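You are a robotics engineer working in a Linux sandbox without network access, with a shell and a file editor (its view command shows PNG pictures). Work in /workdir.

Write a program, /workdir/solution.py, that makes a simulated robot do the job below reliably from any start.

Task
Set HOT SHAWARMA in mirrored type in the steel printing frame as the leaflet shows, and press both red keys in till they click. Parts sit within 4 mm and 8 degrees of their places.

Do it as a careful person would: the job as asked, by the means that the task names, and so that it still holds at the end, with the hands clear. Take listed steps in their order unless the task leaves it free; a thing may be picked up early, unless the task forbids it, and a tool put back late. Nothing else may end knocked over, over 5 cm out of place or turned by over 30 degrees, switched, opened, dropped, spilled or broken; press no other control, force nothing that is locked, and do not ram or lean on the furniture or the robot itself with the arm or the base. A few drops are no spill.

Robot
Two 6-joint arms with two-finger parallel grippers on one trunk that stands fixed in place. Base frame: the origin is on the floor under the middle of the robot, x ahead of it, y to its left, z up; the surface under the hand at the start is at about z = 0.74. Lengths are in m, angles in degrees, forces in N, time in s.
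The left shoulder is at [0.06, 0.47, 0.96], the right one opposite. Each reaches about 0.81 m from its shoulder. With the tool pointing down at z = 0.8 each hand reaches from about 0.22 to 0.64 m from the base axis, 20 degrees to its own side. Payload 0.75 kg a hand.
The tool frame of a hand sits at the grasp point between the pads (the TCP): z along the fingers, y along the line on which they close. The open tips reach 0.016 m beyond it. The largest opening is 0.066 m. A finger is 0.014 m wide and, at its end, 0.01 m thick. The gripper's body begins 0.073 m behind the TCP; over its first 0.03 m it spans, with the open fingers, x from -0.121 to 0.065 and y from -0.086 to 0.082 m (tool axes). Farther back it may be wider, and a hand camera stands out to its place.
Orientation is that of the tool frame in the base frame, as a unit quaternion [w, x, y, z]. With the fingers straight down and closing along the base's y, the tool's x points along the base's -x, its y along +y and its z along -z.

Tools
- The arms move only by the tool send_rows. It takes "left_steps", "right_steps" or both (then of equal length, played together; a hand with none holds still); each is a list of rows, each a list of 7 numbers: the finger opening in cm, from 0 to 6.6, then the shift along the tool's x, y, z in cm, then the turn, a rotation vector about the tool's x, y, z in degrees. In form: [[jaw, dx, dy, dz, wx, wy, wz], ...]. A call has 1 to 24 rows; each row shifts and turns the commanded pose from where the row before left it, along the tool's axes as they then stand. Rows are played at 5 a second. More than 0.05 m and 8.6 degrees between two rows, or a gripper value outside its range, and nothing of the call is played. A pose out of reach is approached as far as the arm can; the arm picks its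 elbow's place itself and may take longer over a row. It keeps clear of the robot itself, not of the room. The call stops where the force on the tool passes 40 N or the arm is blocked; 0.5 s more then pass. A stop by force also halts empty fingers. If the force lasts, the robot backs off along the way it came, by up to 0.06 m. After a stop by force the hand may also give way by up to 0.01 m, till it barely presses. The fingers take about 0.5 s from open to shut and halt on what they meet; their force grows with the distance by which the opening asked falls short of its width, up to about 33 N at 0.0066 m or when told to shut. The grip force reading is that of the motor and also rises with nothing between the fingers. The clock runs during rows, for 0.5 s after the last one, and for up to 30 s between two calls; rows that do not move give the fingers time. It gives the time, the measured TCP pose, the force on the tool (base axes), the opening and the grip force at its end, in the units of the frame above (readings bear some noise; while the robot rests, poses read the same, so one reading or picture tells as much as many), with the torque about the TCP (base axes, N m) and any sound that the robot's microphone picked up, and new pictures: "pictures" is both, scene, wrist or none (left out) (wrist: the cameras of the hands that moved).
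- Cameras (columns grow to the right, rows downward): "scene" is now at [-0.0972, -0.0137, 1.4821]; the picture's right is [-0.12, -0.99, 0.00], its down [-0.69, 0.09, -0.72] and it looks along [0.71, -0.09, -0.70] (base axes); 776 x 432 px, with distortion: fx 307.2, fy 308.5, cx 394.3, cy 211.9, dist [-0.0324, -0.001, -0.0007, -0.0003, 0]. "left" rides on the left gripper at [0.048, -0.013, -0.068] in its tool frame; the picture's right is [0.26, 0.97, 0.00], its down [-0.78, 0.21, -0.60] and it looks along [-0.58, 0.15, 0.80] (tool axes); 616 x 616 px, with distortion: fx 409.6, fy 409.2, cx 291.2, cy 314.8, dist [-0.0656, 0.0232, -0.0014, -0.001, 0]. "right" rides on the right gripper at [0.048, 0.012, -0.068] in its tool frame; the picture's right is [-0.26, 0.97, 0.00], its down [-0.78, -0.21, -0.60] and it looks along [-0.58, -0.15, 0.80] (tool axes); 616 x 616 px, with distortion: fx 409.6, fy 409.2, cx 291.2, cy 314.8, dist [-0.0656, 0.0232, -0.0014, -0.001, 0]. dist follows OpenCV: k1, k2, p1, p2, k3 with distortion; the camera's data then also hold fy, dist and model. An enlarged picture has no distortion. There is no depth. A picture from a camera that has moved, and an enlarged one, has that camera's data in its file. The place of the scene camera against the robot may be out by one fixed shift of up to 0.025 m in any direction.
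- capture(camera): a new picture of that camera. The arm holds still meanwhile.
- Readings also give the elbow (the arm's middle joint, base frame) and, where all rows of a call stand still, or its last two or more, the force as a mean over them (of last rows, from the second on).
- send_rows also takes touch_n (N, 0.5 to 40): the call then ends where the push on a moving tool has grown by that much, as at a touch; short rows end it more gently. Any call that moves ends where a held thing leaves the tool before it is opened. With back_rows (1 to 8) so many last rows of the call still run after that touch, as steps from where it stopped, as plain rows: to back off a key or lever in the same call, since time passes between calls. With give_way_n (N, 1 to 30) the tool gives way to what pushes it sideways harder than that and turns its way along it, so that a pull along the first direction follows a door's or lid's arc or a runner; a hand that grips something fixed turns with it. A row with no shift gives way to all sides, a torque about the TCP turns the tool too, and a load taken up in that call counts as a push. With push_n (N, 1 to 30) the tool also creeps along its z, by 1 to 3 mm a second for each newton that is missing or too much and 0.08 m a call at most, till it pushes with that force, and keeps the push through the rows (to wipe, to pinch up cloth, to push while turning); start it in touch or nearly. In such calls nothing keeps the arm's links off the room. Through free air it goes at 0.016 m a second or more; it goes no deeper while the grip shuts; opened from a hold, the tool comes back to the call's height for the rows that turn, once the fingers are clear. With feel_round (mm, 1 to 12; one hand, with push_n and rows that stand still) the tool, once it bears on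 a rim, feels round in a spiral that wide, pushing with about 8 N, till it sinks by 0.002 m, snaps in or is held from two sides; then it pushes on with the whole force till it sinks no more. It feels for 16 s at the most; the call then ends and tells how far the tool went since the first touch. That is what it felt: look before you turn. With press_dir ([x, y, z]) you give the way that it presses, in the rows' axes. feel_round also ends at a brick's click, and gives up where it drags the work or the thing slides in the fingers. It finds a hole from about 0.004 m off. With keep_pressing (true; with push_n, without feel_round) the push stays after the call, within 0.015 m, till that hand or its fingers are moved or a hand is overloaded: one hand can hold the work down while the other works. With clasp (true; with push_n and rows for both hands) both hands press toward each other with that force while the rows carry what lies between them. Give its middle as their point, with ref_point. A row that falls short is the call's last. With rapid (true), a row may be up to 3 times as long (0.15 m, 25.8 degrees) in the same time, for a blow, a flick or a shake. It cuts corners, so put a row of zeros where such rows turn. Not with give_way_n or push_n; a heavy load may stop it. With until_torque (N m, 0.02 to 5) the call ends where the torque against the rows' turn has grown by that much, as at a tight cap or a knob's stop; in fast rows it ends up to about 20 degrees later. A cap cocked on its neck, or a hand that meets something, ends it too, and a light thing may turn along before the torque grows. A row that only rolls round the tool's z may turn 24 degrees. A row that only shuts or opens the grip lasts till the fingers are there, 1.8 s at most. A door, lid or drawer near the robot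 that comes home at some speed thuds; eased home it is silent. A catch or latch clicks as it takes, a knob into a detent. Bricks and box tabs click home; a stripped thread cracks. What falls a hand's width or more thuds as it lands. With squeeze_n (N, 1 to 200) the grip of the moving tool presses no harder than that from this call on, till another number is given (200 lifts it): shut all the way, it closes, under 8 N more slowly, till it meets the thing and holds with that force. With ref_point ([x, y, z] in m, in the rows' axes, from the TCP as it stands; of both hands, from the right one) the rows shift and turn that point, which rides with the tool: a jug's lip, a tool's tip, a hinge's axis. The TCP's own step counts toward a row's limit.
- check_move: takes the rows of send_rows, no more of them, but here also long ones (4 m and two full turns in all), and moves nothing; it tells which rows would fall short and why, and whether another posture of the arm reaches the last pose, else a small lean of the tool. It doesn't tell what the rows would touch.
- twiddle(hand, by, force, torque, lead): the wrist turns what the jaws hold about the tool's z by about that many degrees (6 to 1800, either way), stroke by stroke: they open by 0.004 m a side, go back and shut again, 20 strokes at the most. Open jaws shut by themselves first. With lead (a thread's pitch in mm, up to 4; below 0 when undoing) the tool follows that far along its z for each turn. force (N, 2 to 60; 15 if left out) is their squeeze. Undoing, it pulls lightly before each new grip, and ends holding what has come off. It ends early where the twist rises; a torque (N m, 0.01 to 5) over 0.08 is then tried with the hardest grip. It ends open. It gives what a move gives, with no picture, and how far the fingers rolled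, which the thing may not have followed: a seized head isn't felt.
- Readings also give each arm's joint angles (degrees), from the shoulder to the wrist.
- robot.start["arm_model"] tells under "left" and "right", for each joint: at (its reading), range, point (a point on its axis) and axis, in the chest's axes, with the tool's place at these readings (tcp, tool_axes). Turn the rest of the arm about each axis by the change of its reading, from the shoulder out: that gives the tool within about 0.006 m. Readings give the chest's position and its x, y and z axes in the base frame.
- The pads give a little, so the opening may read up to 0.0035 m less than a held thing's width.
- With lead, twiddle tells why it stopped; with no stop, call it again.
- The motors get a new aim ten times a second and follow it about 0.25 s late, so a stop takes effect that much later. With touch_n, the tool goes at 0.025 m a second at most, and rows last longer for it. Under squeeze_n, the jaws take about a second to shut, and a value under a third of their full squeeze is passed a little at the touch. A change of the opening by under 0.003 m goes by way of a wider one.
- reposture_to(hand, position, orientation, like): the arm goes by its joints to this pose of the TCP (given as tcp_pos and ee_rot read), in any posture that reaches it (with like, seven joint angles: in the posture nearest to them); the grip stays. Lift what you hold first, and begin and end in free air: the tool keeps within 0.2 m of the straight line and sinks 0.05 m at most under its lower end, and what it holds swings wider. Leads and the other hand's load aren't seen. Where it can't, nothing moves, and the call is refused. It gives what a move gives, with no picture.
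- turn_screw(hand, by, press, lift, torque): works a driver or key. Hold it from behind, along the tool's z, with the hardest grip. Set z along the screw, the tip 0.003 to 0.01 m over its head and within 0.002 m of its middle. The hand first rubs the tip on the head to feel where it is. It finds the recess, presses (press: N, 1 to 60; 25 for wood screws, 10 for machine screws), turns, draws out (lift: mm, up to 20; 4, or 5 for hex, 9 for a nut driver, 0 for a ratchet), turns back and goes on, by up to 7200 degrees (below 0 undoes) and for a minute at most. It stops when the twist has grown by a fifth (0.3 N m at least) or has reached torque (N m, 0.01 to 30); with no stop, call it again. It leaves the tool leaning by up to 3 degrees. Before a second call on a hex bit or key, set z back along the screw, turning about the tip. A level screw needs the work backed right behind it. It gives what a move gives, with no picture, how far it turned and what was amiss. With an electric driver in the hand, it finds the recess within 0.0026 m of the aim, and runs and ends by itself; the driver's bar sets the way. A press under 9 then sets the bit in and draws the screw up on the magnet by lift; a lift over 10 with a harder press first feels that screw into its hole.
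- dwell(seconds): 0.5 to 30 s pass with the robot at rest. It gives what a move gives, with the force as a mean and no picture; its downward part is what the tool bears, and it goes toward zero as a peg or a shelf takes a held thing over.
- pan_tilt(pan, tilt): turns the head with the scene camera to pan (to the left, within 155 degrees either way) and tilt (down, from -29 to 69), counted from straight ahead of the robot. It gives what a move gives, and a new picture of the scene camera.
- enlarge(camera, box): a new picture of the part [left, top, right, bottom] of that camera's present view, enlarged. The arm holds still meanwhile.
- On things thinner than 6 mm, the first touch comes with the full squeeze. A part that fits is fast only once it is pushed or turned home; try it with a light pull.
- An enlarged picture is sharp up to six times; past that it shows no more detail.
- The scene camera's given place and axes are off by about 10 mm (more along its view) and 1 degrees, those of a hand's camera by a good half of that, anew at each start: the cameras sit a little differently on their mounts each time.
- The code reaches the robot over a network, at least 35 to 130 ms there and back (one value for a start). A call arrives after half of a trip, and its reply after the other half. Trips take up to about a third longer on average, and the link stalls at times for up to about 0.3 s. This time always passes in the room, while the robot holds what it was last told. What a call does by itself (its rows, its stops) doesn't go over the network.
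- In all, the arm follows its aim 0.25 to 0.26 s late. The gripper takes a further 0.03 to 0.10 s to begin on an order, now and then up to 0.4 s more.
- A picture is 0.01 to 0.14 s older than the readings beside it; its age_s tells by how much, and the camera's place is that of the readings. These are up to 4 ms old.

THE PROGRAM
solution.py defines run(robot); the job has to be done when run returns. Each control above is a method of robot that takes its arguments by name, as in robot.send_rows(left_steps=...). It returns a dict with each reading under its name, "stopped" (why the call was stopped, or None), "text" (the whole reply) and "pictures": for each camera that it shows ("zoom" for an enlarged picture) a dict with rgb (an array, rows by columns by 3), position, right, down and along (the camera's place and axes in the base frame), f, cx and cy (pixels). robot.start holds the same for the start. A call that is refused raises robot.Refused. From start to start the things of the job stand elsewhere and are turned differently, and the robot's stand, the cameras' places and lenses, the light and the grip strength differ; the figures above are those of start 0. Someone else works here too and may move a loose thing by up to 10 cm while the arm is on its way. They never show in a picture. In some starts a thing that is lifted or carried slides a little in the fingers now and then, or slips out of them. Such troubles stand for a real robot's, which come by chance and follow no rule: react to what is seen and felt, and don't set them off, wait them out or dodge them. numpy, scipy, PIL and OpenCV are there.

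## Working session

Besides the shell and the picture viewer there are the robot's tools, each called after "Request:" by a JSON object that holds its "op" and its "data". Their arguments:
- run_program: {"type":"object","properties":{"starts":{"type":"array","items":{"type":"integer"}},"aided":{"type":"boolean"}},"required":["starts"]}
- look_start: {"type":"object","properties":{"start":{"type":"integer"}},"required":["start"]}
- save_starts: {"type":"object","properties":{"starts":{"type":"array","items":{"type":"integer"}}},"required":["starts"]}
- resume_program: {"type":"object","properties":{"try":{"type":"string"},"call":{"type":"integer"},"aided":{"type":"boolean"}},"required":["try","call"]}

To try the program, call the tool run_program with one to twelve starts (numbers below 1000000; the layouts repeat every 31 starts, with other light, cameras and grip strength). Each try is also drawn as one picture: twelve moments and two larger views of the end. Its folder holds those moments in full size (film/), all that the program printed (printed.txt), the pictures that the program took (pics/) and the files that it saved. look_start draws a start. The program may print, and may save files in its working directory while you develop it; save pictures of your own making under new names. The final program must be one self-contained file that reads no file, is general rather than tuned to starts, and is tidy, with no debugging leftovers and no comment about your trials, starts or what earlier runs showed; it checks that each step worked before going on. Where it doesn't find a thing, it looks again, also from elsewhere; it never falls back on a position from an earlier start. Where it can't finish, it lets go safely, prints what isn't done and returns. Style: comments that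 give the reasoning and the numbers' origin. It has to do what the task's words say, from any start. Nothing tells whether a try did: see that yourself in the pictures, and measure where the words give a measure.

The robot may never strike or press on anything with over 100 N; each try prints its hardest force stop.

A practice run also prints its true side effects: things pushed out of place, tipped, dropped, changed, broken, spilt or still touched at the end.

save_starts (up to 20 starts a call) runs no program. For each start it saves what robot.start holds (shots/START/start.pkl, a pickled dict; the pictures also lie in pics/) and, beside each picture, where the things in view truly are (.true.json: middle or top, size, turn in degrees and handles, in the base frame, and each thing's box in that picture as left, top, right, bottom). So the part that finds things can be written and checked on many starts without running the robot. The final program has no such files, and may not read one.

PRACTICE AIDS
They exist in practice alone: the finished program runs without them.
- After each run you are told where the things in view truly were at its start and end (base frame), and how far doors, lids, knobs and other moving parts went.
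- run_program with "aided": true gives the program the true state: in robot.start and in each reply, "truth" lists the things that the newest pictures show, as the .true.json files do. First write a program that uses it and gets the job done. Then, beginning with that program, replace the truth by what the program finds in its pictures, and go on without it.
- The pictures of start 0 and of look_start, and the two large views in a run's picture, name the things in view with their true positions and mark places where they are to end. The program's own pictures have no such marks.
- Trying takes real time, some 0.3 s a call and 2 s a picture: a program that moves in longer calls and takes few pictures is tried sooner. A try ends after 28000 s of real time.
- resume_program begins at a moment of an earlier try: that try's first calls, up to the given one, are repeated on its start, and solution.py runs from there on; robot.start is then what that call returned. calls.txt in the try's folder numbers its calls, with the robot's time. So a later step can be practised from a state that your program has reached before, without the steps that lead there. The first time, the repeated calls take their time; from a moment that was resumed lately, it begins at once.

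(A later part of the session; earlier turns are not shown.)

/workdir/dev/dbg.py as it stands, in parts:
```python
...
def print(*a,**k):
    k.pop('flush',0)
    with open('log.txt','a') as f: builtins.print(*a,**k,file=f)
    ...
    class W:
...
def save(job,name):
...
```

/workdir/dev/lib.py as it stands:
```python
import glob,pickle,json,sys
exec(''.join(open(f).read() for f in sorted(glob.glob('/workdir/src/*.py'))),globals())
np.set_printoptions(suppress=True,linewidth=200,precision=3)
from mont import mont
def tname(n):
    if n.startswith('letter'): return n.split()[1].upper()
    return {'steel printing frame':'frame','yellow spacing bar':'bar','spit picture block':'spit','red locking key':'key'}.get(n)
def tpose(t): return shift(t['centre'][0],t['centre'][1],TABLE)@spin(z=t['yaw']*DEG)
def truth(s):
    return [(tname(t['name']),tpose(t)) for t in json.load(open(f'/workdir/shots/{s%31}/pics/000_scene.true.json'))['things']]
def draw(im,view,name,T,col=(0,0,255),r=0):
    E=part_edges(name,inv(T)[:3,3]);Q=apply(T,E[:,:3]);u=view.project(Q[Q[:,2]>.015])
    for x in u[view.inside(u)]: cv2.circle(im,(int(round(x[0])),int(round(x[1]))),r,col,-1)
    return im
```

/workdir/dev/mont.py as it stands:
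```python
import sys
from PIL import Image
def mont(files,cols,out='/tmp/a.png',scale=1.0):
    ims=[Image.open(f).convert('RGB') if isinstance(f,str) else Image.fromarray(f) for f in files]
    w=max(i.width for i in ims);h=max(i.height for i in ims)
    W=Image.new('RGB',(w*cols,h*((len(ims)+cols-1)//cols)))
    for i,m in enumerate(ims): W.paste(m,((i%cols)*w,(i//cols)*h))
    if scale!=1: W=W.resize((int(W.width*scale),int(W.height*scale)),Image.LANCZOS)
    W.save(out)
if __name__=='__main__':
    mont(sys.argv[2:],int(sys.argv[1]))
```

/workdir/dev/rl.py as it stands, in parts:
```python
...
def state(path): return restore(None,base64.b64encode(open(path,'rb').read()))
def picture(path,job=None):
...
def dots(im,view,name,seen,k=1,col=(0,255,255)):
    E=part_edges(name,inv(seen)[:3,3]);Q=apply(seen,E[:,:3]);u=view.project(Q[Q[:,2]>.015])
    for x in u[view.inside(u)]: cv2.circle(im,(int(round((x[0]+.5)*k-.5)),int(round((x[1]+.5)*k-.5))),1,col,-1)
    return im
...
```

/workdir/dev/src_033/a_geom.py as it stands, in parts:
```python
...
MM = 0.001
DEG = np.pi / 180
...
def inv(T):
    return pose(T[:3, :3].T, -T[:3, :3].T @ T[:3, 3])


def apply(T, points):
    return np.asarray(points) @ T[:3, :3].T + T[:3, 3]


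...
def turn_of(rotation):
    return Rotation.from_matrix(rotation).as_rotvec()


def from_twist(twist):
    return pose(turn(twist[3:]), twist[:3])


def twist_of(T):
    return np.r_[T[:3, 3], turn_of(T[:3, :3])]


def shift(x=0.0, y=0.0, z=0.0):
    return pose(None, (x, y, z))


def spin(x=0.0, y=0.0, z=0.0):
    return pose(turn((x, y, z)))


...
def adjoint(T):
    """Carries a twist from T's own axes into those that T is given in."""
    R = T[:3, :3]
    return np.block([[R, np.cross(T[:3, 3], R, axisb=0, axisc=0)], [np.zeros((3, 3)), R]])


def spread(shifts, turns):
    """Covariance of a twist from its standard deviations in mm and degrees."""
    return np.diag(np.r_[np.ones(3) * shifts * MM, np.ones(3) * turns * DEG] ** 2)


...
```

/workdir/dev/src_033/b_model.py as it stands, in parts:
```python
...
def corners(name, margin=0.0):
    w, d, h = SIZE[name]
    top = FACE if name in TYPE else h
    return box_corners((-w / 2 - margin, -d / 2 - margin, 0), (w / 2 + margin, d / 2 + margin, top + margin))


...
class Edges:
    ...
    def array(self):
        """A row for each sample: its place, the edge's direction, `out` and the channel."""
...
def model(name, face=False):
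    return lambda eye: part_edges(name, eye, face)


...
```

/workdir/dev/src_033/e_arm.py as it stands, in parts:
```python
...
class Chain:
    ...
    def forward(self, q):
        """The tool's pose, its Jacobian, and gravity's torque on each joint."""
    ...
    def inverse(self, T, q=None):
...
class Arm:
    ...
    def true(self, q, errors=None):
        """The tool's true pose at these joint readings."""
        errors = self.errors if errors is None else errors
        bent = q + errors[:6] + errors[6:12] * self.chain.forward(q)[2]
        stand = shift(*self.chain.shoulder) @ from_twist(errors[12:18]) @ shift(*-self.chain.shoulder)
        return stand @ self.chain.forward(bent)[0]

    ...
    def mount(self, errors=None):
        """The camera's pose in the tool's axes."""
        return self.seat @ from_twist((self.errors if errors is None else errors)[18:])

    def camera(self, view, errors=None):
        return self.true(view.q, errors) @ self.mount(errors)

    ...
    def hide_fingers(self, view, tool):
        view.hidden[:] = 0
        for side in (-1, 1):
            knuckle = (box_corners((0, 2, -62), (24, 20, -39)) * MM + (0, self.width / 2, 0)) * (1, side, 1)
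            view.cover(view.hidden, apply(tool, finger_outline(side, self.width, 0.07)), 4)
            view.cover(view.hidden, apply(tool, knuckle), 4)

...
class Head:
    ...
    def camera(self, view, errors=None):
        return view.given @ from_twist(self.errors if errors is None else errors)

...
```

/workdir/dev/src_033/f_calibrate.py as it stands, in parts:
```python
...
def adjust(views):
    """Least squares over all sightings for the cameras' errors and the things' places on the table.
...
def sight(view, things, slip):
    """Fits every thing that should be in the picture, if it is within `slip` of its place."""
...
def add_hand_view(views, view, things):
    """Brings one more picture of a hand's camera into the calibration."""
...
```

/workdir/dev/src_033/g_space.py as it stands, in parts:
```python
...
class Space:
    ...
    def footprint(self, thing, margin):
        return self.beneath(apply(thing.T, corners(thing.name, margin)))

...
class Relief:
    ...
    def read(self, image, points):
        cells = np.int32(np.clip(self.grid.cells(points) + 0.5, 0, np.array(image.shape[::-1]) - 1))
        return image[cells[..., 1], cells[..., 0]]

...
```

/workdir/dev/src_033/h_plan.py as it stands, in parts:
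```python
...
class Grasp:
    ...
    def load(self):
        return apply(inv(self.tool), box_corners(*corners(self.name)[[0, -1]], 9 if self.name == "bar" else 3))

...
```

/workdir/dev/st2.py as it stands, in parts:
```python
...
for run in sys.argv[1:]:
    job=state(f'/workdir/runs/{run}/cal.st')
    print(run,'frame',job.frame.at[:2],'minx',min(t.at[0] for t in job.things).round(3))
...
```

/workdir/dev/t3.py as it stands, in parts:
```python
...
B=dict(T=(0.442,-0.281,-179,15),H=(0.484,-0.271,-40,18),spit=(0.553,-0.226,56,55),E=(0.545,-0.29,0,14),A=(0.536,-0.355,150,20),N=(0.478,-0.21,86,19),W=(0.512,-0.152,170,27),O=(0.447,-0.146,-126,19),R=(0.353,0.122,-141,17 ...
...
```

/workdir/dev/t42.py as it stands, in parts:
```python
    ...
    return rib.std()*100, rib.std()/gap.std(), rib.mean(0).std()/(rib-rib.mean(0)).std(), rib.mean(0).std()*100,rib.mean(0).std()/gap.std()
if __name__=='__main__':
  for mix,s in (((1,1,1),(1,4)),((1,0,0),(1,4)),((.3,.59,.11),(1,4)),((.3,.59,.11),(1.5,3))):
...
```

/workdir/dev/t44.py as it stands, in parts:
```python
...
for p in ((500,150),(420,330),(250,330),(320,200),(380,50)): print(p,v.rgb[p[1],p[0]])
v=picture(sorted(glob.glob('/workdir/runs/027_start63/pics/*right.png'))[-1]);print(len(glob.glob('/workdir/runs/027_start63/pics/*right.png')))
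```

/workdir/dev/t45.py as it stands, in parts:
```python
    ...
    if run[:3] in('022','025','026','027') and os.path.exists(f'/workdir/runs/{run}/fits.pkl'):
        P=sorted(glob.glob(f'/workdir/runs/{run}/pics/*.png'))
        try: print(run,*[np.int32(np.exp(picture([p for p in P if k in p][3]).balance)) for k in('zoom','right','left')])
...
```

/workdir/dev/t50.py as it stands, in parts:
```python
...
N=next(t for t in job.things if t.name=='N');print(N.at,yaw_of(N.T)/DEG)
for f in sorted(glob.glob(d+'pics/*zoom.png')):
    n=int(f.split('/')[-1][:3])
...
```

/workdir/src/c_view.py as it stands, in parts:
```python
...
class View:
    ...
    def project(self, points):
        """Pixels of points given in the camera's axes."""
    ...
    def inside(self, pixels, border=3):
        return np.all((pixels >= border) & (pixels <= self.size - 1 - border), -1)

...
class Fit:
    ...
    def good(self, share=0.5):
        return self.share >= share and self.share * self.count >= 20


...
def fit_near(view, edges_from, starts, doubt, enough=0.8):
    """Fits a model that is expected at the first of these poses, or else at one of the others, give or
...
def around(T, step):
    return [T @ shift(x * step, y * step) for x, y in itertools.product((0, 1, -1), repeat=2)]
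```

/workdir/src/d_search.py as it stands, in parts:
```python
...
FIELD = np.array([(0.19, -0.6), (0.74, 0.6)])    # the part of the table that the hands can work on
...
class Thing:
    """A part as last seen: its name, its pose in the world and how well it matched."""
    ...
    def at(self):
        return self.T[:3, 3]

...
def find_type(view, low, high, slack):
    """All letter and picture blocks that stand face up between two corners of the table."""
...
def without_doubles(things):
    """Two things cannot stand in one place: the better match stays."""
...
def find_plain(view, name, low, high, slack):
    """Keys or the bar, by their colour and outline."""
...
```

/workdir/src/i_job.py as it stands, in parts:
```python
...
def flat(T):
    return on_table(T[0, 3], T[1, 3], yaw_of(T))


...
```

```bash
cd /workdir && export PYTHONPATH=dev:$PYTHONPATH && cat > dev/recal.py <<'E'
from rl import *
import lib
def recal(run,verbose=True,st=None):
    job=state(st or f'/workdir/runs/{run}/cal.st');final=[a.errors.copy() for a in job.arms]
    for o in (*job.arms,job.head): o.errors=o.errors*0
    for a in job.arms: a.width=.0658
    fs=sorted(glob.glob(f'/workdir/runs/{run}/pics/*.png'))
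    hands=[f for f in fs if f.endswith(('right.png','left.png')) and '/000_' not in f][:16]
    zs=[f for f in fs if f.endswith('zoom.png') and f<hands[0]]
    n=8 if len(zs)%8==0 else 6
    zs=zs[-n:];V=[picture(f,job) for f in [zs[0]]+zs[2:]]
    slack=spread([0, 0, 3], [0.5, 0.5, 0])
    for it in range(2):
        for v in V: v.T=job.head.camera(v)
        found=find_plain(V[0],'bar',*FIELD,slack)
        for v in V[1:]: found+=find_type(v,*FIELD,slack)+find_plain(v,'key',*FIELD,slack)
        things=[Thing(t.name,flat(t.T),t.score) for t in without_doubles(found)]
        things=[t for t in things if not job.space.tall[job.space.footprint(t,0)].any()]
        for v in V: v.sightings=sight(v,things,4*MM)
        adjust(V)
    for f in hands:
        v=picture(f,job);v.owner.hide_fingers(v,inv(v.owner.mount()));v.file=f
        lib.add_hand_view(V,v,things)
        if verbose: print(f[-14:],v.T[:3,3].round(2),[(t.name if t else 'F',round(x.misfit)) for t,x in v.sightings.items()])
    return job,V,things,final
def report(job,V,things,s=None):
    for v in V: print(getattr(v,'file','scene')[-14:],[(t.name if t else 'F',round(x.misfit)) for t,x in v.sightings.items()])
    for a in job.arms: print(a.side,a.errors/a.DOUBT)
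    print(job.head.errors/job.head.DOUBT)
if __name__=='__main__':
    job,V,things,final=recal(sys.argv[1]);report(job,V,things);print([f/Arm.DOUBT for f in final])
    for t in things: print(t.name,t.at[:2]*1000,end='; ')
E
python3 dev/recal.py 035_start79
```

```text
/028_right.png [ 0.41 -0.25  0.93] [('F', 0), ('T', 0), ('N', 0), ('A', 1), ('W', 2), ('spit', 3), ('E', 1), ('S', 1), ('H', 3)]
/030_right.png [ 0.41 -0.18  0.93] [('F', 0), ('N', 2), ('spit', 2), ('E', 0), ('H', 1), ('W', 1), ('T', 2), ('A', 2), ('bar', 9)]
/033_right.png [ 0.48 -0.51  0.9 ] [('F', 1), ('A', 0)]
/035_right.png [ 0.6  -0.56  0.93] [('F', 1), ('A', 1), ('O', 0)]
/038_right.png [ 0.51 -0.44  0.93] [('F', 1), ('A', 1)]
/040_right.png [ 0.51 -0.15  0.93] [('F', 1), ('W', 0), ('S', 2), ('T', 1), ('N', 0), ('H', 1), ('O', 0), ('bar', 8)]
/043_right.png [ 0.3  -0.05  0.9 ] [('F', 1), ('H', 1), ('spit', 2), ('R', 6), ('key', 9)]
/046_right.png [ 0.55 -0.26  0.93] [('F', 2), ('W', 0), ('N', 1), ('S', 2), ('H', 2), ('T', 0), ('spit', 1), ('bar', 2)]
s/052_left.png [0.4  0.03 0.92] [('F', 0), ('H', 90), ('R', 1), ('spit', 2), ('S', 1), ('N', 1)]
s/055_left.png [ 0.37 -0.06  0.9 ] [('F', 59), ('H', 14), ('R', 12), ('A', 1), ('spit', 2), ('spit', 6)]
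s/058_left.png [0.46 0.01 0.89] [('F', 7)]
s/060_left.png [0.58 0.2  0.91] [('F', 6)]
s/063_left.png [0.5  0.13 0.9 ] [('A', 24)]
s/066_left.png [ 0.41 -0.05  0.91] [('H', 112), ('key', 39)]
s/069_left.png [ 0.32 -0.1   0.88] [('F', 6), ('S', 82)]
s/072_left.png [ 0.49 -0.    0.91] [('F', 2), ('H', 30), ('R', 305), ('key', 83)]
scene [('T', 0), ('key', 11), ('R', 1), ('key', 2)]
scene [('T', 1), ('N', 1), ('O', 1), ('bar', 9)]
scene [('H', 13), ('S', 1), ('N', 0), ('key', 9), ('R', 1), ('key', 10)]
scene []
scene [('T', 1), ('A', 2), ('W', 4), ('E', 3), ('S', 0), ('N', 0), ('H', 2), ('O', 1), ('A', 1), ('bar', 4)]
scene [('A', 4), ('A', 4), ('W', 4), ('spit', 2), ('spit', 5), ('S', 0), ('N', 1), ('R', 3), ('M', 2)]
scene []
/028_right.png [('F', 1), ('T', 2), ('N', 2), ('A', 1), ('W', 2), ('spit', 5), ('E', 1), ('S', 3), ('H', 3)]
/030_right.png [('F', 1), ('N', 3), ('spit', 3), ('E', 1), ('H', 1), ('W', 1), ('T', 2), ('A', 2), ('bar', 10)]
/033_right.png [('F', 1), ('A', 1)]
/035_right.png [('F', 1), ('A', 4), ('O', 1)]
/038_right.png [('F', 2), ('A', 2)]
/040_right.png [('F', 1), ('W', 1), ('S', 2), ('T', 1), ('N', 1), ('H', 1), ('O', 1), ('bar', 12)]
/043_right.png [('F', 1), ('H', 14), ('spit', 6), ('R', 13), ('key', 21)]
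/046_right.png [('F', 1), ('W', 1), ('N', 3), ('S', 3), ('H', 2), ('T', 1), ('spit', 2), ('bar', 2)]
s/052_left.png [('F', 17), ('H', 579), ('R', 795), ('spit', 592), ('S', 392), ('N', 15)]
s/055_left.png [('F', 17), ('H', 43), ('R', 46), ('A', 38), ('spit', 97), ('spit', 14)]
s/058_left.png [('F', 2)]
s/060_left.png [('F', 2)]
s/063_left.png [('A', 91)]
s/066_left.png [('H', 10), ('key', 17)]
s/069_left.png [('F', 2), ('S', 53)]
s/072_left.png [('F', 2), ('H', 30), ('R', 305), ('key', 83)]
right [-0.69  0.42 -0.19  0.16 -0.58  0.89  0.   -0.11 -0.21  0.06  0.37 -0.   -0.31 -2.21  0.31  0.02 -0.75 -0.19  0.06  0.99 -0.8  -0.33  0.08  0.4 ]
left [-0.6  -1.8  -0.7   1.79 -2.31 -0.27  0.    2.71  3.94 -2.11  3.23 -0.    0.75  0.67  1.7  -3.73  2.89  0.18  0.21 -0.49  0.62 -3.69  0.   -0.03]
[ 0.86 -0.34  0.84  0.73  0.93 -0.02]
[array([-1.02,  0.3 , -0.17,  0.17, -0.58,  0.88,  0.  , -0.04, -0.07,  0.05,  0.28, -0.  , -0.1 , -1.87,  0.15, -0.02, -0.68, -0.27,  0.06,  1.  , -0.81, -0.32,  0.08,  0.39]), array([-0.9 , -2.99, -1.59,  1.93, -2.1 , -0.52,  0.  ,  4.35,  5.03, -2.55,  3.42, -0.  ,  0.93, -0.51,  2.86, -1.21,  2.06,  0.25,  0.32, -0.35,  0.63, -2.79, -0.62, -0.02])]
A [607.02  89.14]; T [ 486.86 -325.49]; A [ 636.19 -230.22]; W [ 575.17 -224.  ]; H [407.65  -6.93]; spit [ 517.31 -142.5 ]; E [ 564.2  -306.19]; spit [519.19 -18.84]; S [ 451.9  -157.98]; N [ 488.17 -230.41]; H [ 535.67 -346.47]; key [280.62  17.41]; O [ 450.82 -383.55]; R [415.22 -84.01]; A [ 597.54 -503.95]; M [624.68  -6.4 ]; key [407.23  51.38]; bar [ 321.99 -314.32]; 
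```

```bash
cd /workdir && export PYTHONPATH=dev:$PYTHONPATH && cat > /tmp/t.py <<'E'
from recal import *
job,V,things,final=recal('035_start79',False)
ims=[]
for v in V[-8:-2]:
    im=v.rgb.copy()
    for t,f in v.sightings.items():
        if t: dots(im,v,t.name,f.T)
    for t in things: dots(im,v,t.name,inv(v.T)@t.T,col=(255,0,255))
    im[v.hidden>0]=im[v.hidden>0]//2+(0,0,100)
    ims.append(im)
mont(ims,3)
E
python3 /tmp/t.py
```

```text
(no output)
```

View /tmp/a.png

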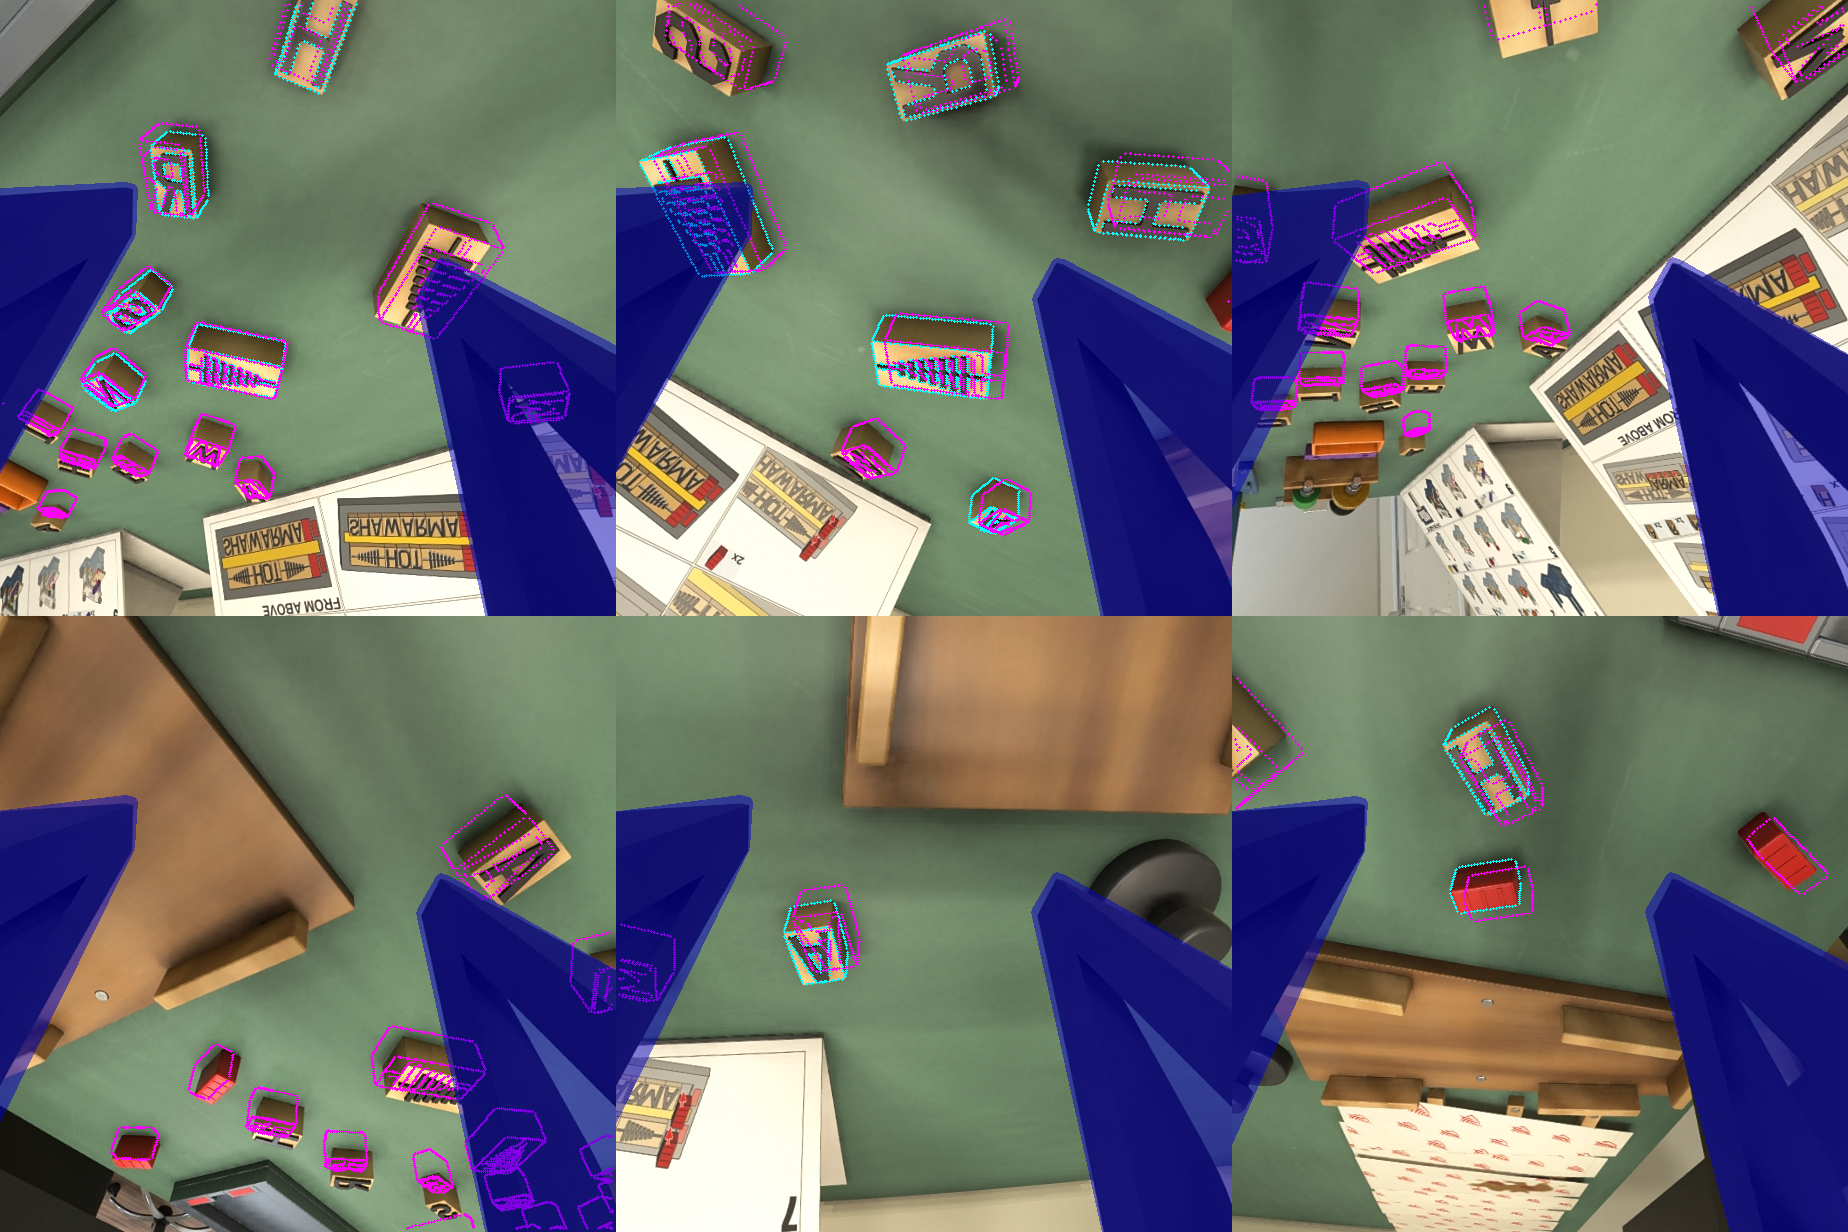

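```bash
cd /workdir && export PYTHONPATH=dev:$PYTHONPATH && cat > /tmp/t.py <<'E'
from rl import *
np.set_printoptions(precision=4)
for r in ('035_start79','035_start48','035_start47','035_start51'):
    job=state(f'runs/{r}/cal.st')
    for a in job.arms:
        c=a.chain
        print(r,a.side,(c.rest/DEG).round(1),'seat',(a.seat[:3,3]/MM).round(1),(turn_of(a.seat[:3,:3])/DEG).round(1),c.lengths,c.shoulder,'max',np.abs(a.errors/a.DOUBT).max().round(1))
    if r.endswith('79'): print(c.axes,c.points,c.tool,c.range/DEG,sep='\n')
E
python3 /tmp/t.py; python3 - <<'E'
import json
for k in ('000_left','052_left','055_left'):
    print(json.load(open(f'/workdir/runs/035_start79/pics/{k}.json')))
E
```

```text
035_start79 right [38.6 -1.  95.4 -0.  86.7 38.3] seat [ 47.6  12.4 -67.7] [-25.5 -33.4 100.8] [0.3059 0.2999] [ 0.06   -0.4701  0.96  ] max 1.9
035_start79 left [ 63.5  37.5  36.3   0.  107.5  63.3] seat [ 47.1 -12.5 -68.1] [-31.1 -24.   72.5] [0.3059 0.3   ] [0.06   0.4699 0.96  ] max 5.0
[[ 0.      0.     -1.    ]
 [ 0.8949  0.4462  0.    ]
 [ 0.8949  0.4462  0.    ]
 [-0.4286  0.8596 -0.2781]
 [ 0.895   0.4461 -0.0003]
 [ 0.0108 -0.021   0.9997]]
[[0.06   0.4699 0.9119]
 [0.06   0.4699 0.96  ]
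 [0.1626 0.2641 1.1617]
 [0.2483 0.0922 1.2173]
 [0.2912 0.0062 1.2451]
 [0.29   0.0084 1.1404]]
[[-0.9999  0.0036 -0.01    0.2891]
 [ 0.0034  0.9998  0.021   0.0104]
 [ 0.01    0.0209 -0.9997  1.0454]
 [ 0.      0.      0.      1.    ]]
[[-175.  175.]
 [-104.   70.]
 [   2.  178.]
 [-175.  175.]
 [-105.  126.]
 [-175.  175.]]
035_start48 right [23.8  8.3 84.   0.  88.9 23.5] seat [ 47.3  12.2 -67.6] [-25.7 -33.3 100.9] [0.3059 0.2998] [ 0.0601 -0.4701  0.9602] max 1.5
035_start48 left [54.8 30.9 52.4  0.  98.  54.5] seat [ 47.3 -12.2 -68.1] [-31.2 -23.9  72.5] [0.3059 0.2999] [0.0601 0.4699 0.9602] max 3.7
035_start47 right [40.5  8.2 94.5  0.  78.5 40.2] seat [ 47.3  12.7 -67.9] [-25.6 -33.5 100.8] [0.3059 0.2998] [ 0.0602 -0.47    0.9601] max 1.3
035_start47 left [52.5 19.4 74.7  0.1 87.1 52.3] seat [ 47.9 -12.3 -68.2] [-31.1 -24.1  72.4] [0.3058 0.2999] [0.0598 0.47   0.9601] max 1.0
035_start51 right [54.2 27.3 68.2  0.1 85.8 53.8] seat [ 47.5  12.7 -67.5] [-25.7 -33.4 100.7] [0.3058 0.2999] [ 0.0602 -0.4701  0.9601] max 1.6
035_start51 left [23.4  2.1 95.6  0.  83.4 23.2] seat [ 48.  -12.4 -68.3] [-31.3 -24.   72.4] [0.3059 0.2999] [0.0598 0.4699 0.9601] max 1.0
{'position': [0.2425, -0.0033, 1.1139], 'right': [-0.252, 0.9674, 0.0228], 'down': [0.7831, 0.1901, 0.5923], 'along': [0.5686, 0.1671, -0.8054], 'f': 409.6, 'cx': 291.2, 'cy': 314.8, 'fy': 409.2, 'dist': [-0.0656, 0.0232, -0.0014, -0.001, 0], 'model': 'radial', 'age_s': 0.038}
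{'position': [0.3834, 0.0333, 0.9134], 'right': [0.6099, 0.7925, 0.0083], 'down': [0.6379, -0.4971, 0.5883], 'along': [0.4704, -0.3534, -0.8086], 'f': 409.6, 'cx': 291.2, 'cy': 314.8, 'fy': 409.2, 'dist': [-0.0656, 0.0232, -0.0014, -0.001, 0], 'model': 'radial', 'age_s': 0.044}
{'position': [0.3743, -0.0603, 0.8949], 'right': [-0.4878, 0.8537, -0.1826], 'down': [0.576, 0.4718, 0.6675], 'along': [0.6559, 0.2204, -0.7219], 'f': 409.6, 'cx': 291.2, 'cy': 314.8, 'fy': 409.2, 'dist': [-0.0656, 0.0232, -0.0014, -0.001, 0], 'model': 'radial', 'age_s': 0.025}
```

```bash
cd /workdir && export PYTHONPATH=dev:$PYTHONPATH && cat > /tmp/t.py <<'E'
from recal import *
import lib
np.set_printoptions(precision=1)
for run in ('035_start79','035_start48'):
  job,V,things,final=recal(run,False)
  tr=dict()
  txt="spit .505 -.122;H .527 -.325;O .443 -.364;T .478 -.305;spit .505 .002;S .44 -.138;H .394 .012;A .625 -.207;W .565 -.202;A .592 -.482;R .403 -.065;M .61 .016;A .59 .111"
  P=[(x.split()[0],np.array(x.split()[1:],float)) for x in txt.split(';')]
  A=np.array([min((t for t in things if t.name==n),key=lambda t:np.linalg.norm(t.at[:2]-p)).at[:2] for n,p in P]);B=np.array([p for n,p in P])
  a,b=A-A.mean(0),B-B.mean(0);th=np.arctan2((a[:,0]*b[:,1]-a[:,1]*b[:,0]).sum(),(a*b).sum())
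  G=shift(*B.mean(0))@spin(z=th)@shift(*-A.mean(0));print('resid',np.abs(apply(G,np.c_[A,0*A[:,0]])[:,:2]-B).max()/MM)
  for t in things: t.T=G@t.T
  for v in V[-16:]:
    v.T=G@v.T
    for slip in (12,8,5,3,3):
        S={}
        for t in things:
            seen=inv(v.T)@t.T
            if .04<seen[2,3]<.35 and v.inside(v.project(apply(seen,corners(t.name)))).sum()>=6:
                T,f=fit_near(v,model(t.name),around(t.T,slip*MM/2),spread(slip/2,2))
                if f.good(.65): S[t]=f
        for _ in range(3):
            H=np.linalg.inv(spread(30,5));g=np.zeros(6);mis=[]
            for t,f in S.items():
                seen=inv(v.T)@t.T;J=-adjoint(inv(seen));m=twist_of(inv(seen)@f.free);mis.append(m@f.weight@m);W=J.T@f.weight/(1+mis[-1]/300);H=H+W@J;g=g+W@m
            v.T=v.T@from_twist(np.linalg.solve(H,g))
    a=v.owner;F=v.sightings.get(None)
    tool=v.T@inv(a.mount());q=a.chain.inverse(tool,v.q)
    print(v.file[-14:],len(S),np.round(mis),'q',v.q/DEG,'dq',(q-v.q)/DEG,'cam',twist_of(inv(v.given)@v.T)/U)
E
python3 /tmp/t.py
```

```text
resid 0.8695551986094285
/028_right.png 8 [1. 2. 2. 4. 1. 1. 1. 2.] q [30.1 28.4 90.6  0.2 60.9  0.1] dq [ 0.4 -1.   1.7  0.3 -2.6  3.3] cam [  5.9   3.2 -10.3  -2.   -1.2   3.1]
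/030_right.png 7 [2. 2. 1. 2. 1. 2. 1.] q [33.6 24.6 99.  -1.6 42.9 70.8] dq [ 0.5 -0.9  1.5  0.  -2.4  3.5] cam [  2.    4.1 -13.5  -0.1  -0.3   3.8]
/033_right.png 1 [0.] q [ -3.8  23.2 104.2   1.9  29.2 -36.6] dq [-0.3 -0.8  0.8  0.8 -1.2  2.1] cam [  1.4   7.3 -11.6  -1.4  -2.    2.6]
/035_right.png 5 [2. 1. 1. 1. 2.] q [  -4.1   42.6   65.    -0.3   74.1 -116. ] dq [-0.2 -1.4  2.5  0.3 -2.9  2.7] cam [  5.5   6.3 -10.4  -0.2  -3.2   1.5]
/038_right.png 1 [0.] q [-0.3 35.  79.3 -0.3 67.5 17.8] dq [-0.3 -0.7  1.   0.7 -1.5  2.1] cam [ 1.5  6.4 -9.9 -0.9 -0.6  3.1]
/040_right.png 7 [0. 0. 3. 1. 1. 1. 8.] q [ 32.9  37.2  74.9  -0.6  69.5 129.5] dq [ 0.3 -1.   1.7  0.5 -2.4  3. ] cam [ -0.5   6.7 -12.    1.6  -1.3   3. ]
/043_right.png 4 [ 5.  6.  4. 23.] q [57.1 31.2 91.5 -2.7 29.2 21. ] dq [ 0.8 -0.6  1.4 -1.4 -2.9  4.9] cam [  7.6   2.5 -11.3  -1.9  -0.8   3.2]
/046_right.png 6 [1. 0. 1. 2. 1. 2.] q [  27.9   35.2   79.4   -0.2   62.4 -145.5] dq [ 0.3 -1.1  1.9  0.3 -2.7  3.2] cam [ 2.5  9.8 -8.8  0.8 -3.1  1.7]
s/052_left.png 7 [1. 1. 1. 6. 2. 1. 2.] q [52.2 61.4 29.9 -0.3 89.4 -0.2] dq [-1.1 -1.3 -0.8  5.5 -0.7  0.4] cam [-2.6 10.8 -4.  -3.6 -3.8 -4.9]
s/055_left.png 7 [15. 10.  9.  9.  2.  4.  0.] q [56.  62.5 30.8 -5.5 75.9 72.3] dq [-1.6 -5.7 10.5  7.4 -7.6 -0.9] cam [ 4.1  4.  -0.6  4.3 -0.7 -4.2]
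s/058_left.png 7 [2. 1. 1. 0. 0. 1. 1.] q [ 50.9  66.   24.   -8.7  68.  -30.2] dq [-0.7 -4.1  6.8  3.6 -2.9  1.8] cam [-2.2 -0.8  0.1 -3.2 -0.2 -4.7]
s/060_left.png 7 [12.  6. 10.  4.  4.  4. 19.] q [  33.6   60.9   32.2   -7.9   94.2 -110.5] dq [-0.4 -5.3 10.3  2.6 -7.7  1.4] cam [-5.4 -2.5 11.3 -4.7  3.2  0.8]
s/063_left.png 1 [0.] q [37.8 61.6 30.8 -7.7 94.3 23.5] dq [-2.  -3.7  6.8  6.7 -4.2 -0.3] cam [ 6.4 -3.   4.2  1.3 -4.1 -4.6]
s/066_left.png 3 [ 4. 11.  6.] q [ 57.9  60.4  31.9  -9.4  94.6 138. ] dq [ -1.2  -8.2  14.9   6.3 -11.9   0.6] cam [6.2 7.4 4.6 5.2 3.4 1.1]
s/069_left.png 7 [1. 1. 1. 1. 0. 1. 2.] q [66.  61.3 35.9 -9.9 56.4 26. ] dq [-1.1 -2.   2.2  6.4 -1.  -0.5] cam [-2.4  4.9  0.4  0.4 -0.8 -5.7]
s/072_left.png 4 [5. 2. 3. 7.] q [  52.9   56.7   39.1   -7.4   82.6 -139. ] dq [-0.2 -5.4 10.1  3.  -8.6  2. ] cam [-2.6  4.4 10.3 -2.6  5.3  1.1]
resid 1.0484097587650092
/027_right.png 6 [0. 0. 1. 2. 7. 0.] q [27.  28.9 89.7  0.3 61.5 -0.1] dq [ 0.2 -1.1  1.8  0.5 -2.5  3.1] cam [ 3.  -6.   5.  -1.9 -1.3  3.5]
/030_right.png 6 [1. 0. 0. 0. 1. 2.] q [31.7 25.8 97.2 -2.4 44.  73. ] dq [ 0.3 -1.   1.5  0.2 -2.3  3.3] cam [ 0.1 -4.7  2.  -0.1 -0.6  4.1]
/032_right.png 1 [0.] q [ -5.5  26.5  98.3   1.2  32.1 -34.8] dq [-0.3 -0.9  1.3  0.2 -1.9  2.7] cam [-1.  -3.1  3.5 -1.8 -2.5  2.7]
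/035_right.png 5 [1. 0. 0. 1. 1.] q [  -6.4   48.2   54.6   -0.6   78.8 -115.4] dq [-0.3 -1.6  3.   0.4 -3.2  2.6] cam [ 3.  -4.9  4.9 -0.4 -3.4  1.8]
/038_right.png 1 [0.] q [-2.8 39.  71.9 -0.6 70.9 17.9] dq [-0.7 -1.   1.8  1.1 -2.5  1.6] cam [-2.9 -3.1  6.5 -1.1 -0.4  3.7]
/040_right.png 7 [0. 1. 2. 1. 1. 0. 4.] q [ 29.3  38.9  71.8  -0.3  71.3 129.9] dq [ 0.3 -1.2  2.1  0.4 -2.7  3.1] cam [-2.7 -3.2  4.   1.4 -1.4  3.3]
/043_right.png 4 [2. 1. 2. 9.] q [54.4 30.1 93.9 -2.8 27.9 20.6] dq [ 0.8 -0.5  0.9 -1.1 -2.   4.9] cam [ 6.9 -4.9  3.6 -1.7 -1.4  3.7]
/046_right.png 9 [2. 0. 1. 1. 1. 2. 1. 1. 1.] q [  24.3   36.    78.    -0.    62.7 -145.1] dq [ 0.2 -1.3  2.3  0.3 -2.9  3.1] cam [ 1.   0.2  6.1  0.7 -3.4  1.9]
s/051_left.png 8 [1. 1. 2. 1. 1. 0. 1. 3.] q [52.  58.8 33.9  0.5 87.3 -0.2] dq [-1.  -4.4  6.4  5.1 -5.7  0.4] cam [-1.9  3.  -7.8 -3.3 -3.5 -5. ]
s/054_left.png 7 [2. 1. 1. 3. 1. 2. 0.] q [56.2 61.7 31.9 -5.6 75.6 72.5] dq [-1.  -5.3  9.6  5.4 -7.   0.6] cam [ 2.9  3.2 -7.8  3.9 -0.6 -4.2]
s/057_left.png 5 [2. 0. 0. 1. 0.] q [ 50.3  62.1  32.5  -5.7  63.4 -32. ] dq [-0.9 -5.2  9.5  4.3 -6.7  1.3] cam [-2.3 -2.6 -5.3 -4.3  0.2 -4.8]
s/059_left.png 8 [1. 2. 3. 1. 0. 6. 3. 1.] q [  33.4   60.8   32.3   -5.3   91.2 -112.9] dq [-1.2 -5.5 10.3  4.5 -7.7  0.6] cam [-6.9 -4.4  2.6 -5.1  3.7  0.7]
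s/062_left.png 1 [0.] q [37.9 57.  38.6 -5.5 88.3 22.3] dq [-1.5 -3.2  5.2  5.4 -3.7  0. ] cam [ 4.4 -0.7 -4.8  1.1 -3.3 -4.5]
s/065_left.png 3 [2. 2. 2.] q [ 56.8  56.5  40.1  -6.2  87.4 133.9] dq [-0.9 -4.6  7.8  5.4 -6.7  0.6] cam [ 4.5  6.  -4.9  4.8  3.4  0.3]
s/068_left.png 6 [1. 1. 1. 1. 1. 1.] q [64.7 59.1 40.  -7.2 53.9 23.3] dq [-0.8 -3.6  5.9  4.9 -4.7  0.9] cam [-2.5  3.4 -6.7 -0.5 -0.8 -6.1]
s/071_left.png 4 [1. 1. 1. 6.] q [  52.2   55.1   42.6   -5.5   80.5 -140.7] dq [-0.9 -4.1  7.1  4.7 -6.2  0.9] cam [-4.   2.1  1.5 -2.9  5.7  1.1]
```

```bash
cd /workdir && export PYTHONPATH=dev:$PYTHONPATH && python3 - <<'E'
s=open('/tmp/t.py').read()
s=s.replace("    a=v.owner;F=","    v.sightings={**({None:v.sightings[None]} if None in v.sightings else {}),**S}\n    a=v.owner;F=").replace("    print(v.file","    0 and print(v.file")
s=s.replace("  tr=dict()","  report(job,V[-8:],things)")
s+="""
  for o in (*job.arms,job.head): o.errors=o.errors*0
  adjust(V);adjust(V);report(job,V[-8:],things);print(things[0].at)
"""
open('/tmp/t2.py','w').write(s)
E
python3 /tmp/t2.py
```

```text
s/052_left.png [('F', 17), ('H', 579), ('R', 795), ('spit', 592), ('S', 392), ('N', 15)]
s/055_left.png [('F', 17), ('H', 43), ('R', 46), ('A', 38), ('spit', 97), ('spit', 14)]
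s/058_left.png [('F', 2)]
s/060_left.png [('F', 2)]
s/063_left.png [('A', 91)]
s/066_left.png [('H', 10), ('key', 17)]
s/069_left.png [('F', 2), ('S', 53)]
s/072_left.png [('F', 2), ('H', 30), ('R', 305), ('key', 83)]
right [-0.7  0.4 -0.2  0.2 -0.6  0.9  0.  -0.1 -0.2  0.1  0.4 -0.  -0.3 -2.2  0.3  0.  -0.8 -0.2  0.1  1.  -0.8 -0.3  0.1  0.4]
left [-0.6 -1.8 -0.7  1.8 -2.3 -0.3  0.   2.7  3.9 -2.1  3.2 -0.   0.7  0.7  1.7 -3.7  2.9  0.2  0.2 -0.5  0.6 -3.7  0.  -0. ]
[ 0.9 -0.3  0.8  0.7  0.9 -0. ]
resid 0.8695551986094285
s/052_left.png [('F', 15), ('T', 19), ('W', 85), ('spit', 275), ('spit', 972), ('S', 111), ('N', 60), ('R', 102)]
s/055_left.png [('F', 15), ('A', 11), ('H', 9), ('spit', 10), ('spit', 4), ('S', 12), ('R', 13), ('M', 4)]
s/058_left.png [('F', 12), ('T', 2), ('A', 5), ('W', 6), ('spit', 32), ('E', 0), ('N', 7), ('O', 11)]
s/060_left.png [('F', 12), ('A', 2), ('H', 6), ('spit', 9), ('S', 94), ('key', 20), ('R', 12), ('key', 15)]
s/063_left.png [('A', 231)]
s/066_left.png [('H', 129), ('key', 11), ('key', 55)]
s/069_left.png [('F', 12), ('T', 3), ('W', 1), ('spit', 2), ('E', 2), ('S', 6), ('N', 2), ('O', 11)]
s/072_left.png [('F', 11), ('H', 1), ('key', 29), ('R', 10), ('key', 4)]
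right [-1.3 -0.1 -0.1  0.2 -0.6  0.9  0.   0.1  0.5  0.1  0.2 -0.   0.2 -2.8  0.  -0.2 -0.1 -0.3  0.1  1.  -0.8 -0.3  0.1  0.4]
left [-0.4 -3.6 -0.3  1.4 -1.8 -0.2  0.   1.6  6.  -5.8  7.  -0.   3.1 -3.7  2.6  2.   6.3  0.1  0.4 -0.1  0.8 -1.4 -0.9  0.2]
[ 1.1 -0.9  1.1  0.7  1.5  1. ]
[0.6 0.1 0.7]
s/051_left.png [('F', 3), ('H', 23), ('R', 17), ('N', 6), ('S', 13), ('spit', 21), ('spit', 81)]
s/054_left.png [('F', 3), ('spit', 7), ('R', 1), ('H', 1), ('S', 2), ('A', 2), ('spit', 4), ('M', 2)]
s/057_left.png [('spit', 3), ('M', 22), ('N', 2), ('W', 3)]
s/059_left.png [('F', 3), ('A', 1), ('H', 1), ('key', 3), ('M', 9)]
s/062_left.png [('F', 3), ('A', 7)]
s/065_left.png [('F', 3), ('H', 13), ('key', 3), ('key', 1)]
s/068_left.png [('F', 2), ('S', 2), ('N', 3), ('spit', 1), ('bar', 8)]
s/071_left.png [('F', 3), ('H', 2), ('R', 14), ('key', 6), ('key', 10)]
right [-0.6  0.3 -0.2  0.1 -0.6  0.9  0.  -0.1 -0.6 -0.1  0.3  0.   0.5 -1.5  0.4 -0.1 -0.1 -0.2 -0.3 -0.6  0.5 -0.5 -0.3  0.7]
left [-0.8 -2.   0.2  1.5 -1.5 -0.1  0.   1.4  2.3 -0.7  3.7  0.   1.5 -1.1  2.7  0.1  3.5  0.2  0.2 -0.4  0.1 -1.6 -0.2  0.1]
[-0.5 -0.7  1.4 -1.1 -0.1  1.2]
resid 1.0484097587650092
s/051_left.png [('F', 3), ('T', 3), ('N', 3), ('H', 16), ('W', 3), ('S', 10), ('spit', 15), ('R', 14), ('spit', 79)]
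s/054_left.png [('F', 3), ('A', 2), ('H', 1), ('S', 2), ('spit', 5), ('R', 1), ('spit', 4), ('M', 1)]
s/057_left.png [('T', 7), ('N', 1), ('A', 1), ('W', 2), ('spit', 3)]
s/059_left.png [('F', 3), ('key', 3), ('A', 1), ('H', 3), ('S', 10), ('R', 2), ('spit', 5), ('key', 3), ('M', 1)]
s/062_left.png [('F', 3), ('A', 11)]
s/065_left.png [('F', 3), ('key', 4), ('H', 14), ('key', 2)]
s/068_left.png [('F', 2), ('T', 1), ('N', 2), ('W', 1), ('S', 2), ('spit', 1), ('O', 2)]
s/071_left.png [('F', 3), ('key', 6), ('H', 1), ('R', 7), ('key', 7)]
right [-0.6  0.2 -0.1  0.1 -0.6  0.9  0.   0.  -0.4 -0.1  0.2  0.   0.5 -1.6  0.2 -0.1 -0.  -0.2 -0.3 -0.6  0.5 -0.4 -0.3  0.7]
left [-0.7 -2.2 -0.   1.4 -1.4 -0.1  0.   1.3  2.4 -0.5  3.9 -0.   1.7 -1.4  1.9  0.9  4.   0.2  0.2 -0.4  0.1 -1.5 -0.4  0.1]
[-0.3 -0.7  1.3 -1.1 -0.1  1.4]
[0.3 0.  0.7]
```

```bash
cd /workdir && export PYTHONPATH=dev:$PYTHONPATH && python3 - <<'E'
s=open('/tmp/t2.py').read()
s=s[:s.rindex("  for o in (*job")].replace("  report(job,V[-8:],things)","")
s+="""
  pickle.dump(([(v.T,v.q,v.owner.side if v.owner is not job.head else 'h') for v in V]),open(f'/tmp/{run}.pkl','wb'))
  for o in (*job.arms,job.head): o.errors=o.errors*0
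  first=V.pop(-8)
  adjust(V);adjust(V);report(job,V[-7:],things);print(things[0].at*1000)
  v=first;a=v.owner;T0=v.T=a.camera(v)
  for _ in range(6):
    H=np.linalg.inv(spread(30,5));g=np.zeros(6);mis=[]
    for t,f in v.sightings.items():
        if t is None: continue
        seen=inv(v.T)@t.T;J=-adjoint(inv(seen));m=twist_of(inv(seen)@f.free);mis.append(m@f.weight@m);W=J.T@f.weight;H=H+W@J;g=g+W@m
    v.T=v.T@from_twist(np.linalg.solve(H,g))
  print(np.round(mis),'world shift',(v.T[:3,3]-T0[:3,3])/MM,'rot',turn_of(v.T[:3,:3]@T0[:3,:3].T)/DEG)
  J=a.chain.forward(v.q)[1];A=a.true(v.q);B=v.T@inv(a.mount())
  print('dq',np.linalg.solve(J,np.r_[B[:3,3]-A[:3,3],turn_of(B[:3,:3]@A[:3,:3].T)])/DEG)
"""
open('/tmp/t3.py','w').write(s)
E
python3 /tmp/t3.py; sed -n 44,56p runs/035_start79/calls.txt
```

```text
resid 0.8695551986094285
44 84.2 s capture
45 90.2 s send_rows
46 90.3 s capture
47 94.9 s send_rows
48 95.0 s capture
49 101.8 s send_rows
50 101.9 s capture
51 107.6 s send_rows
52 107.7 s capture
53 114.3 s send_rows
54 114.6 s capture
55 122.0 s send_rows
56 122.1 s captureTraceback (most recent call last):
  File "/tmp/t3.py", line 33, in <module>
    pickle.dump(([(v.T,v.q,v.owner.side if v.owner is not job.head else 'h') for v in V]),open(f'/tmp/{run}.pkl','wb'))
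                       ^^^
AttributeError: 'View' object has no attribute 'q'
```

```bash
cd /workdir && export PYTHONPATH=dev:$PYTHONPATH && sed -i '/pickle.dump/d' /tmp/t3.py && python3 /tmp/t3.py
```

```text
resid 0.8695551986094285
s/055_left.png [('F', 2), ('A', 0), ('H', 1), ('spit', 1), ('spit', 2), ('S', 1), ('R', 1), ('M', 0)]
s/058_left.png [('F', 1), ('T', 2), ('A', 1), ('W', 1), ('spit', 2), ('E', 0), ('N', 1), ('O', 1)]
s/060_left.png [('F', 1), ('A', 0), ('H', 1), ('spit', 2), ('S', 1), ('key', 1), ('R', 1), ('key', 1)]
s/063_left.png [('A', 1)]
s/066_left.png [('H', 1), ('key', 2), ('key', 2)]
s/069_left.png [('F', 2), ('T', 1), ('W', 1), ('spit', 1), ('E', 1), ('S', 0), ('N', 1), ('O', 3)]
s/072_left.png [('F', 1), ('H', 1), ('key', 1), ('R', 1), ('key', 5)]
right [-0.3  0.6 -0.2  0.1 -0.6  0.9  0.  -0.3 -0.6  0.1  0.4 -0.  -0.3 -0.6  0.7  0.  -0.3 -0.1  0.1  1.  -0.8 -0.3  0.1  0.4]
left [-0.6  0.2 -1.1  1.4 -0.5  0.2  0.   0.3 -0.2  0.4  0.6 -0.   0.1  0.7 -0.5 -1.3  0.8  0.2  0.3  0.1  0.7  0.4 -0.2  0.5]
[ 0.2 -0.4  0.6  0.5  0.5 -0.6]
[601.1 106.  740. ]
[0. 1. 1. 1. 1. 0. 1.] world shift [ 4.8 -5.8 12.1] rot [-2.  -1.5  0.1]
dq [-0.   0.7 -4.1  0.   1.   0.1]
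resid 1.0484097587650092
s/054_left.png [('F', 1), ('A', 1), ('H', 1), ('S', 1), ('spit', 3), ('R', 0), ('spit', 2), ('M', 1)]
s/057_left.png [('T', 3), ('N', 0), ('A', 0), ('W', 1), ('spit', 1)]
s/059_left.png [('F', 1), ('key', 1), ('A', 1), ('H', 2), ('S', 1), ('R', 0), ('spit', 2), ('key', 1), ('M', 0)]
s/062_left.png [('F', 0), ('A', 1)]
s/065_left.png [('F', 0), ('key', 1), ('H', 1), ('key', 2)]
s/068_left.png [('F', 1), ('T', 1), ('N', 1), ('W', 2), ('S', 1), ('spit', 2), ('O', 1)]
s/071_left.png [('F', 1), ('key', 1), ('H', 1), ('R', 0), ('key', 7)]
right [-0.2  0.5 -0.2  0.1 -0.5  1.   0.  -0.2 -0.9 -0.1  0.4 -0.  -0.2 -0.9  0.5  0.  -0.1 -0.  -0.3 -0.6  0.5 -0.5 -0.3  0.7]
left [-0.7  0.1 -1.   1.5 -0.6  0.1  0.   0.3 -0.3  0.2  0.3 -0.  -0.1  0.7  0.2 -0.7  0.9  0.2  0.1 -0.3  0.1 -0.7  0.1  0.2]
[-0.6 -0.3  1.  -1.2 -0.5  0.6]
[275.1  31.  740. ]
[2. 1. 2. 1. 0. 2. 0. 3.] world shift [ 2.9 -2.8  6.6] rot [-1.1 -0.7  0. ]
dq [-0.1  0.2 -1.9  0.1  0.4 -0.1]
```

```bash
cd /workdir && grep -o '"age_s": [0-9.]*' runs/035_start79/pics/052_left.json runs/035_start48/pics/051_left.json; python3 -c "
from PIL import Image
im=Image.open('runs/035_start51/s004.jpg');im.resize((im.width*3//4,im.height*3//4)).save('/tmp/a.png')"
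```

```text
runs/035_start79/pics/052_left.json:"age_s": 0.044
runs/035_start48/pics/051_left.json:"age_s": 0.051
```

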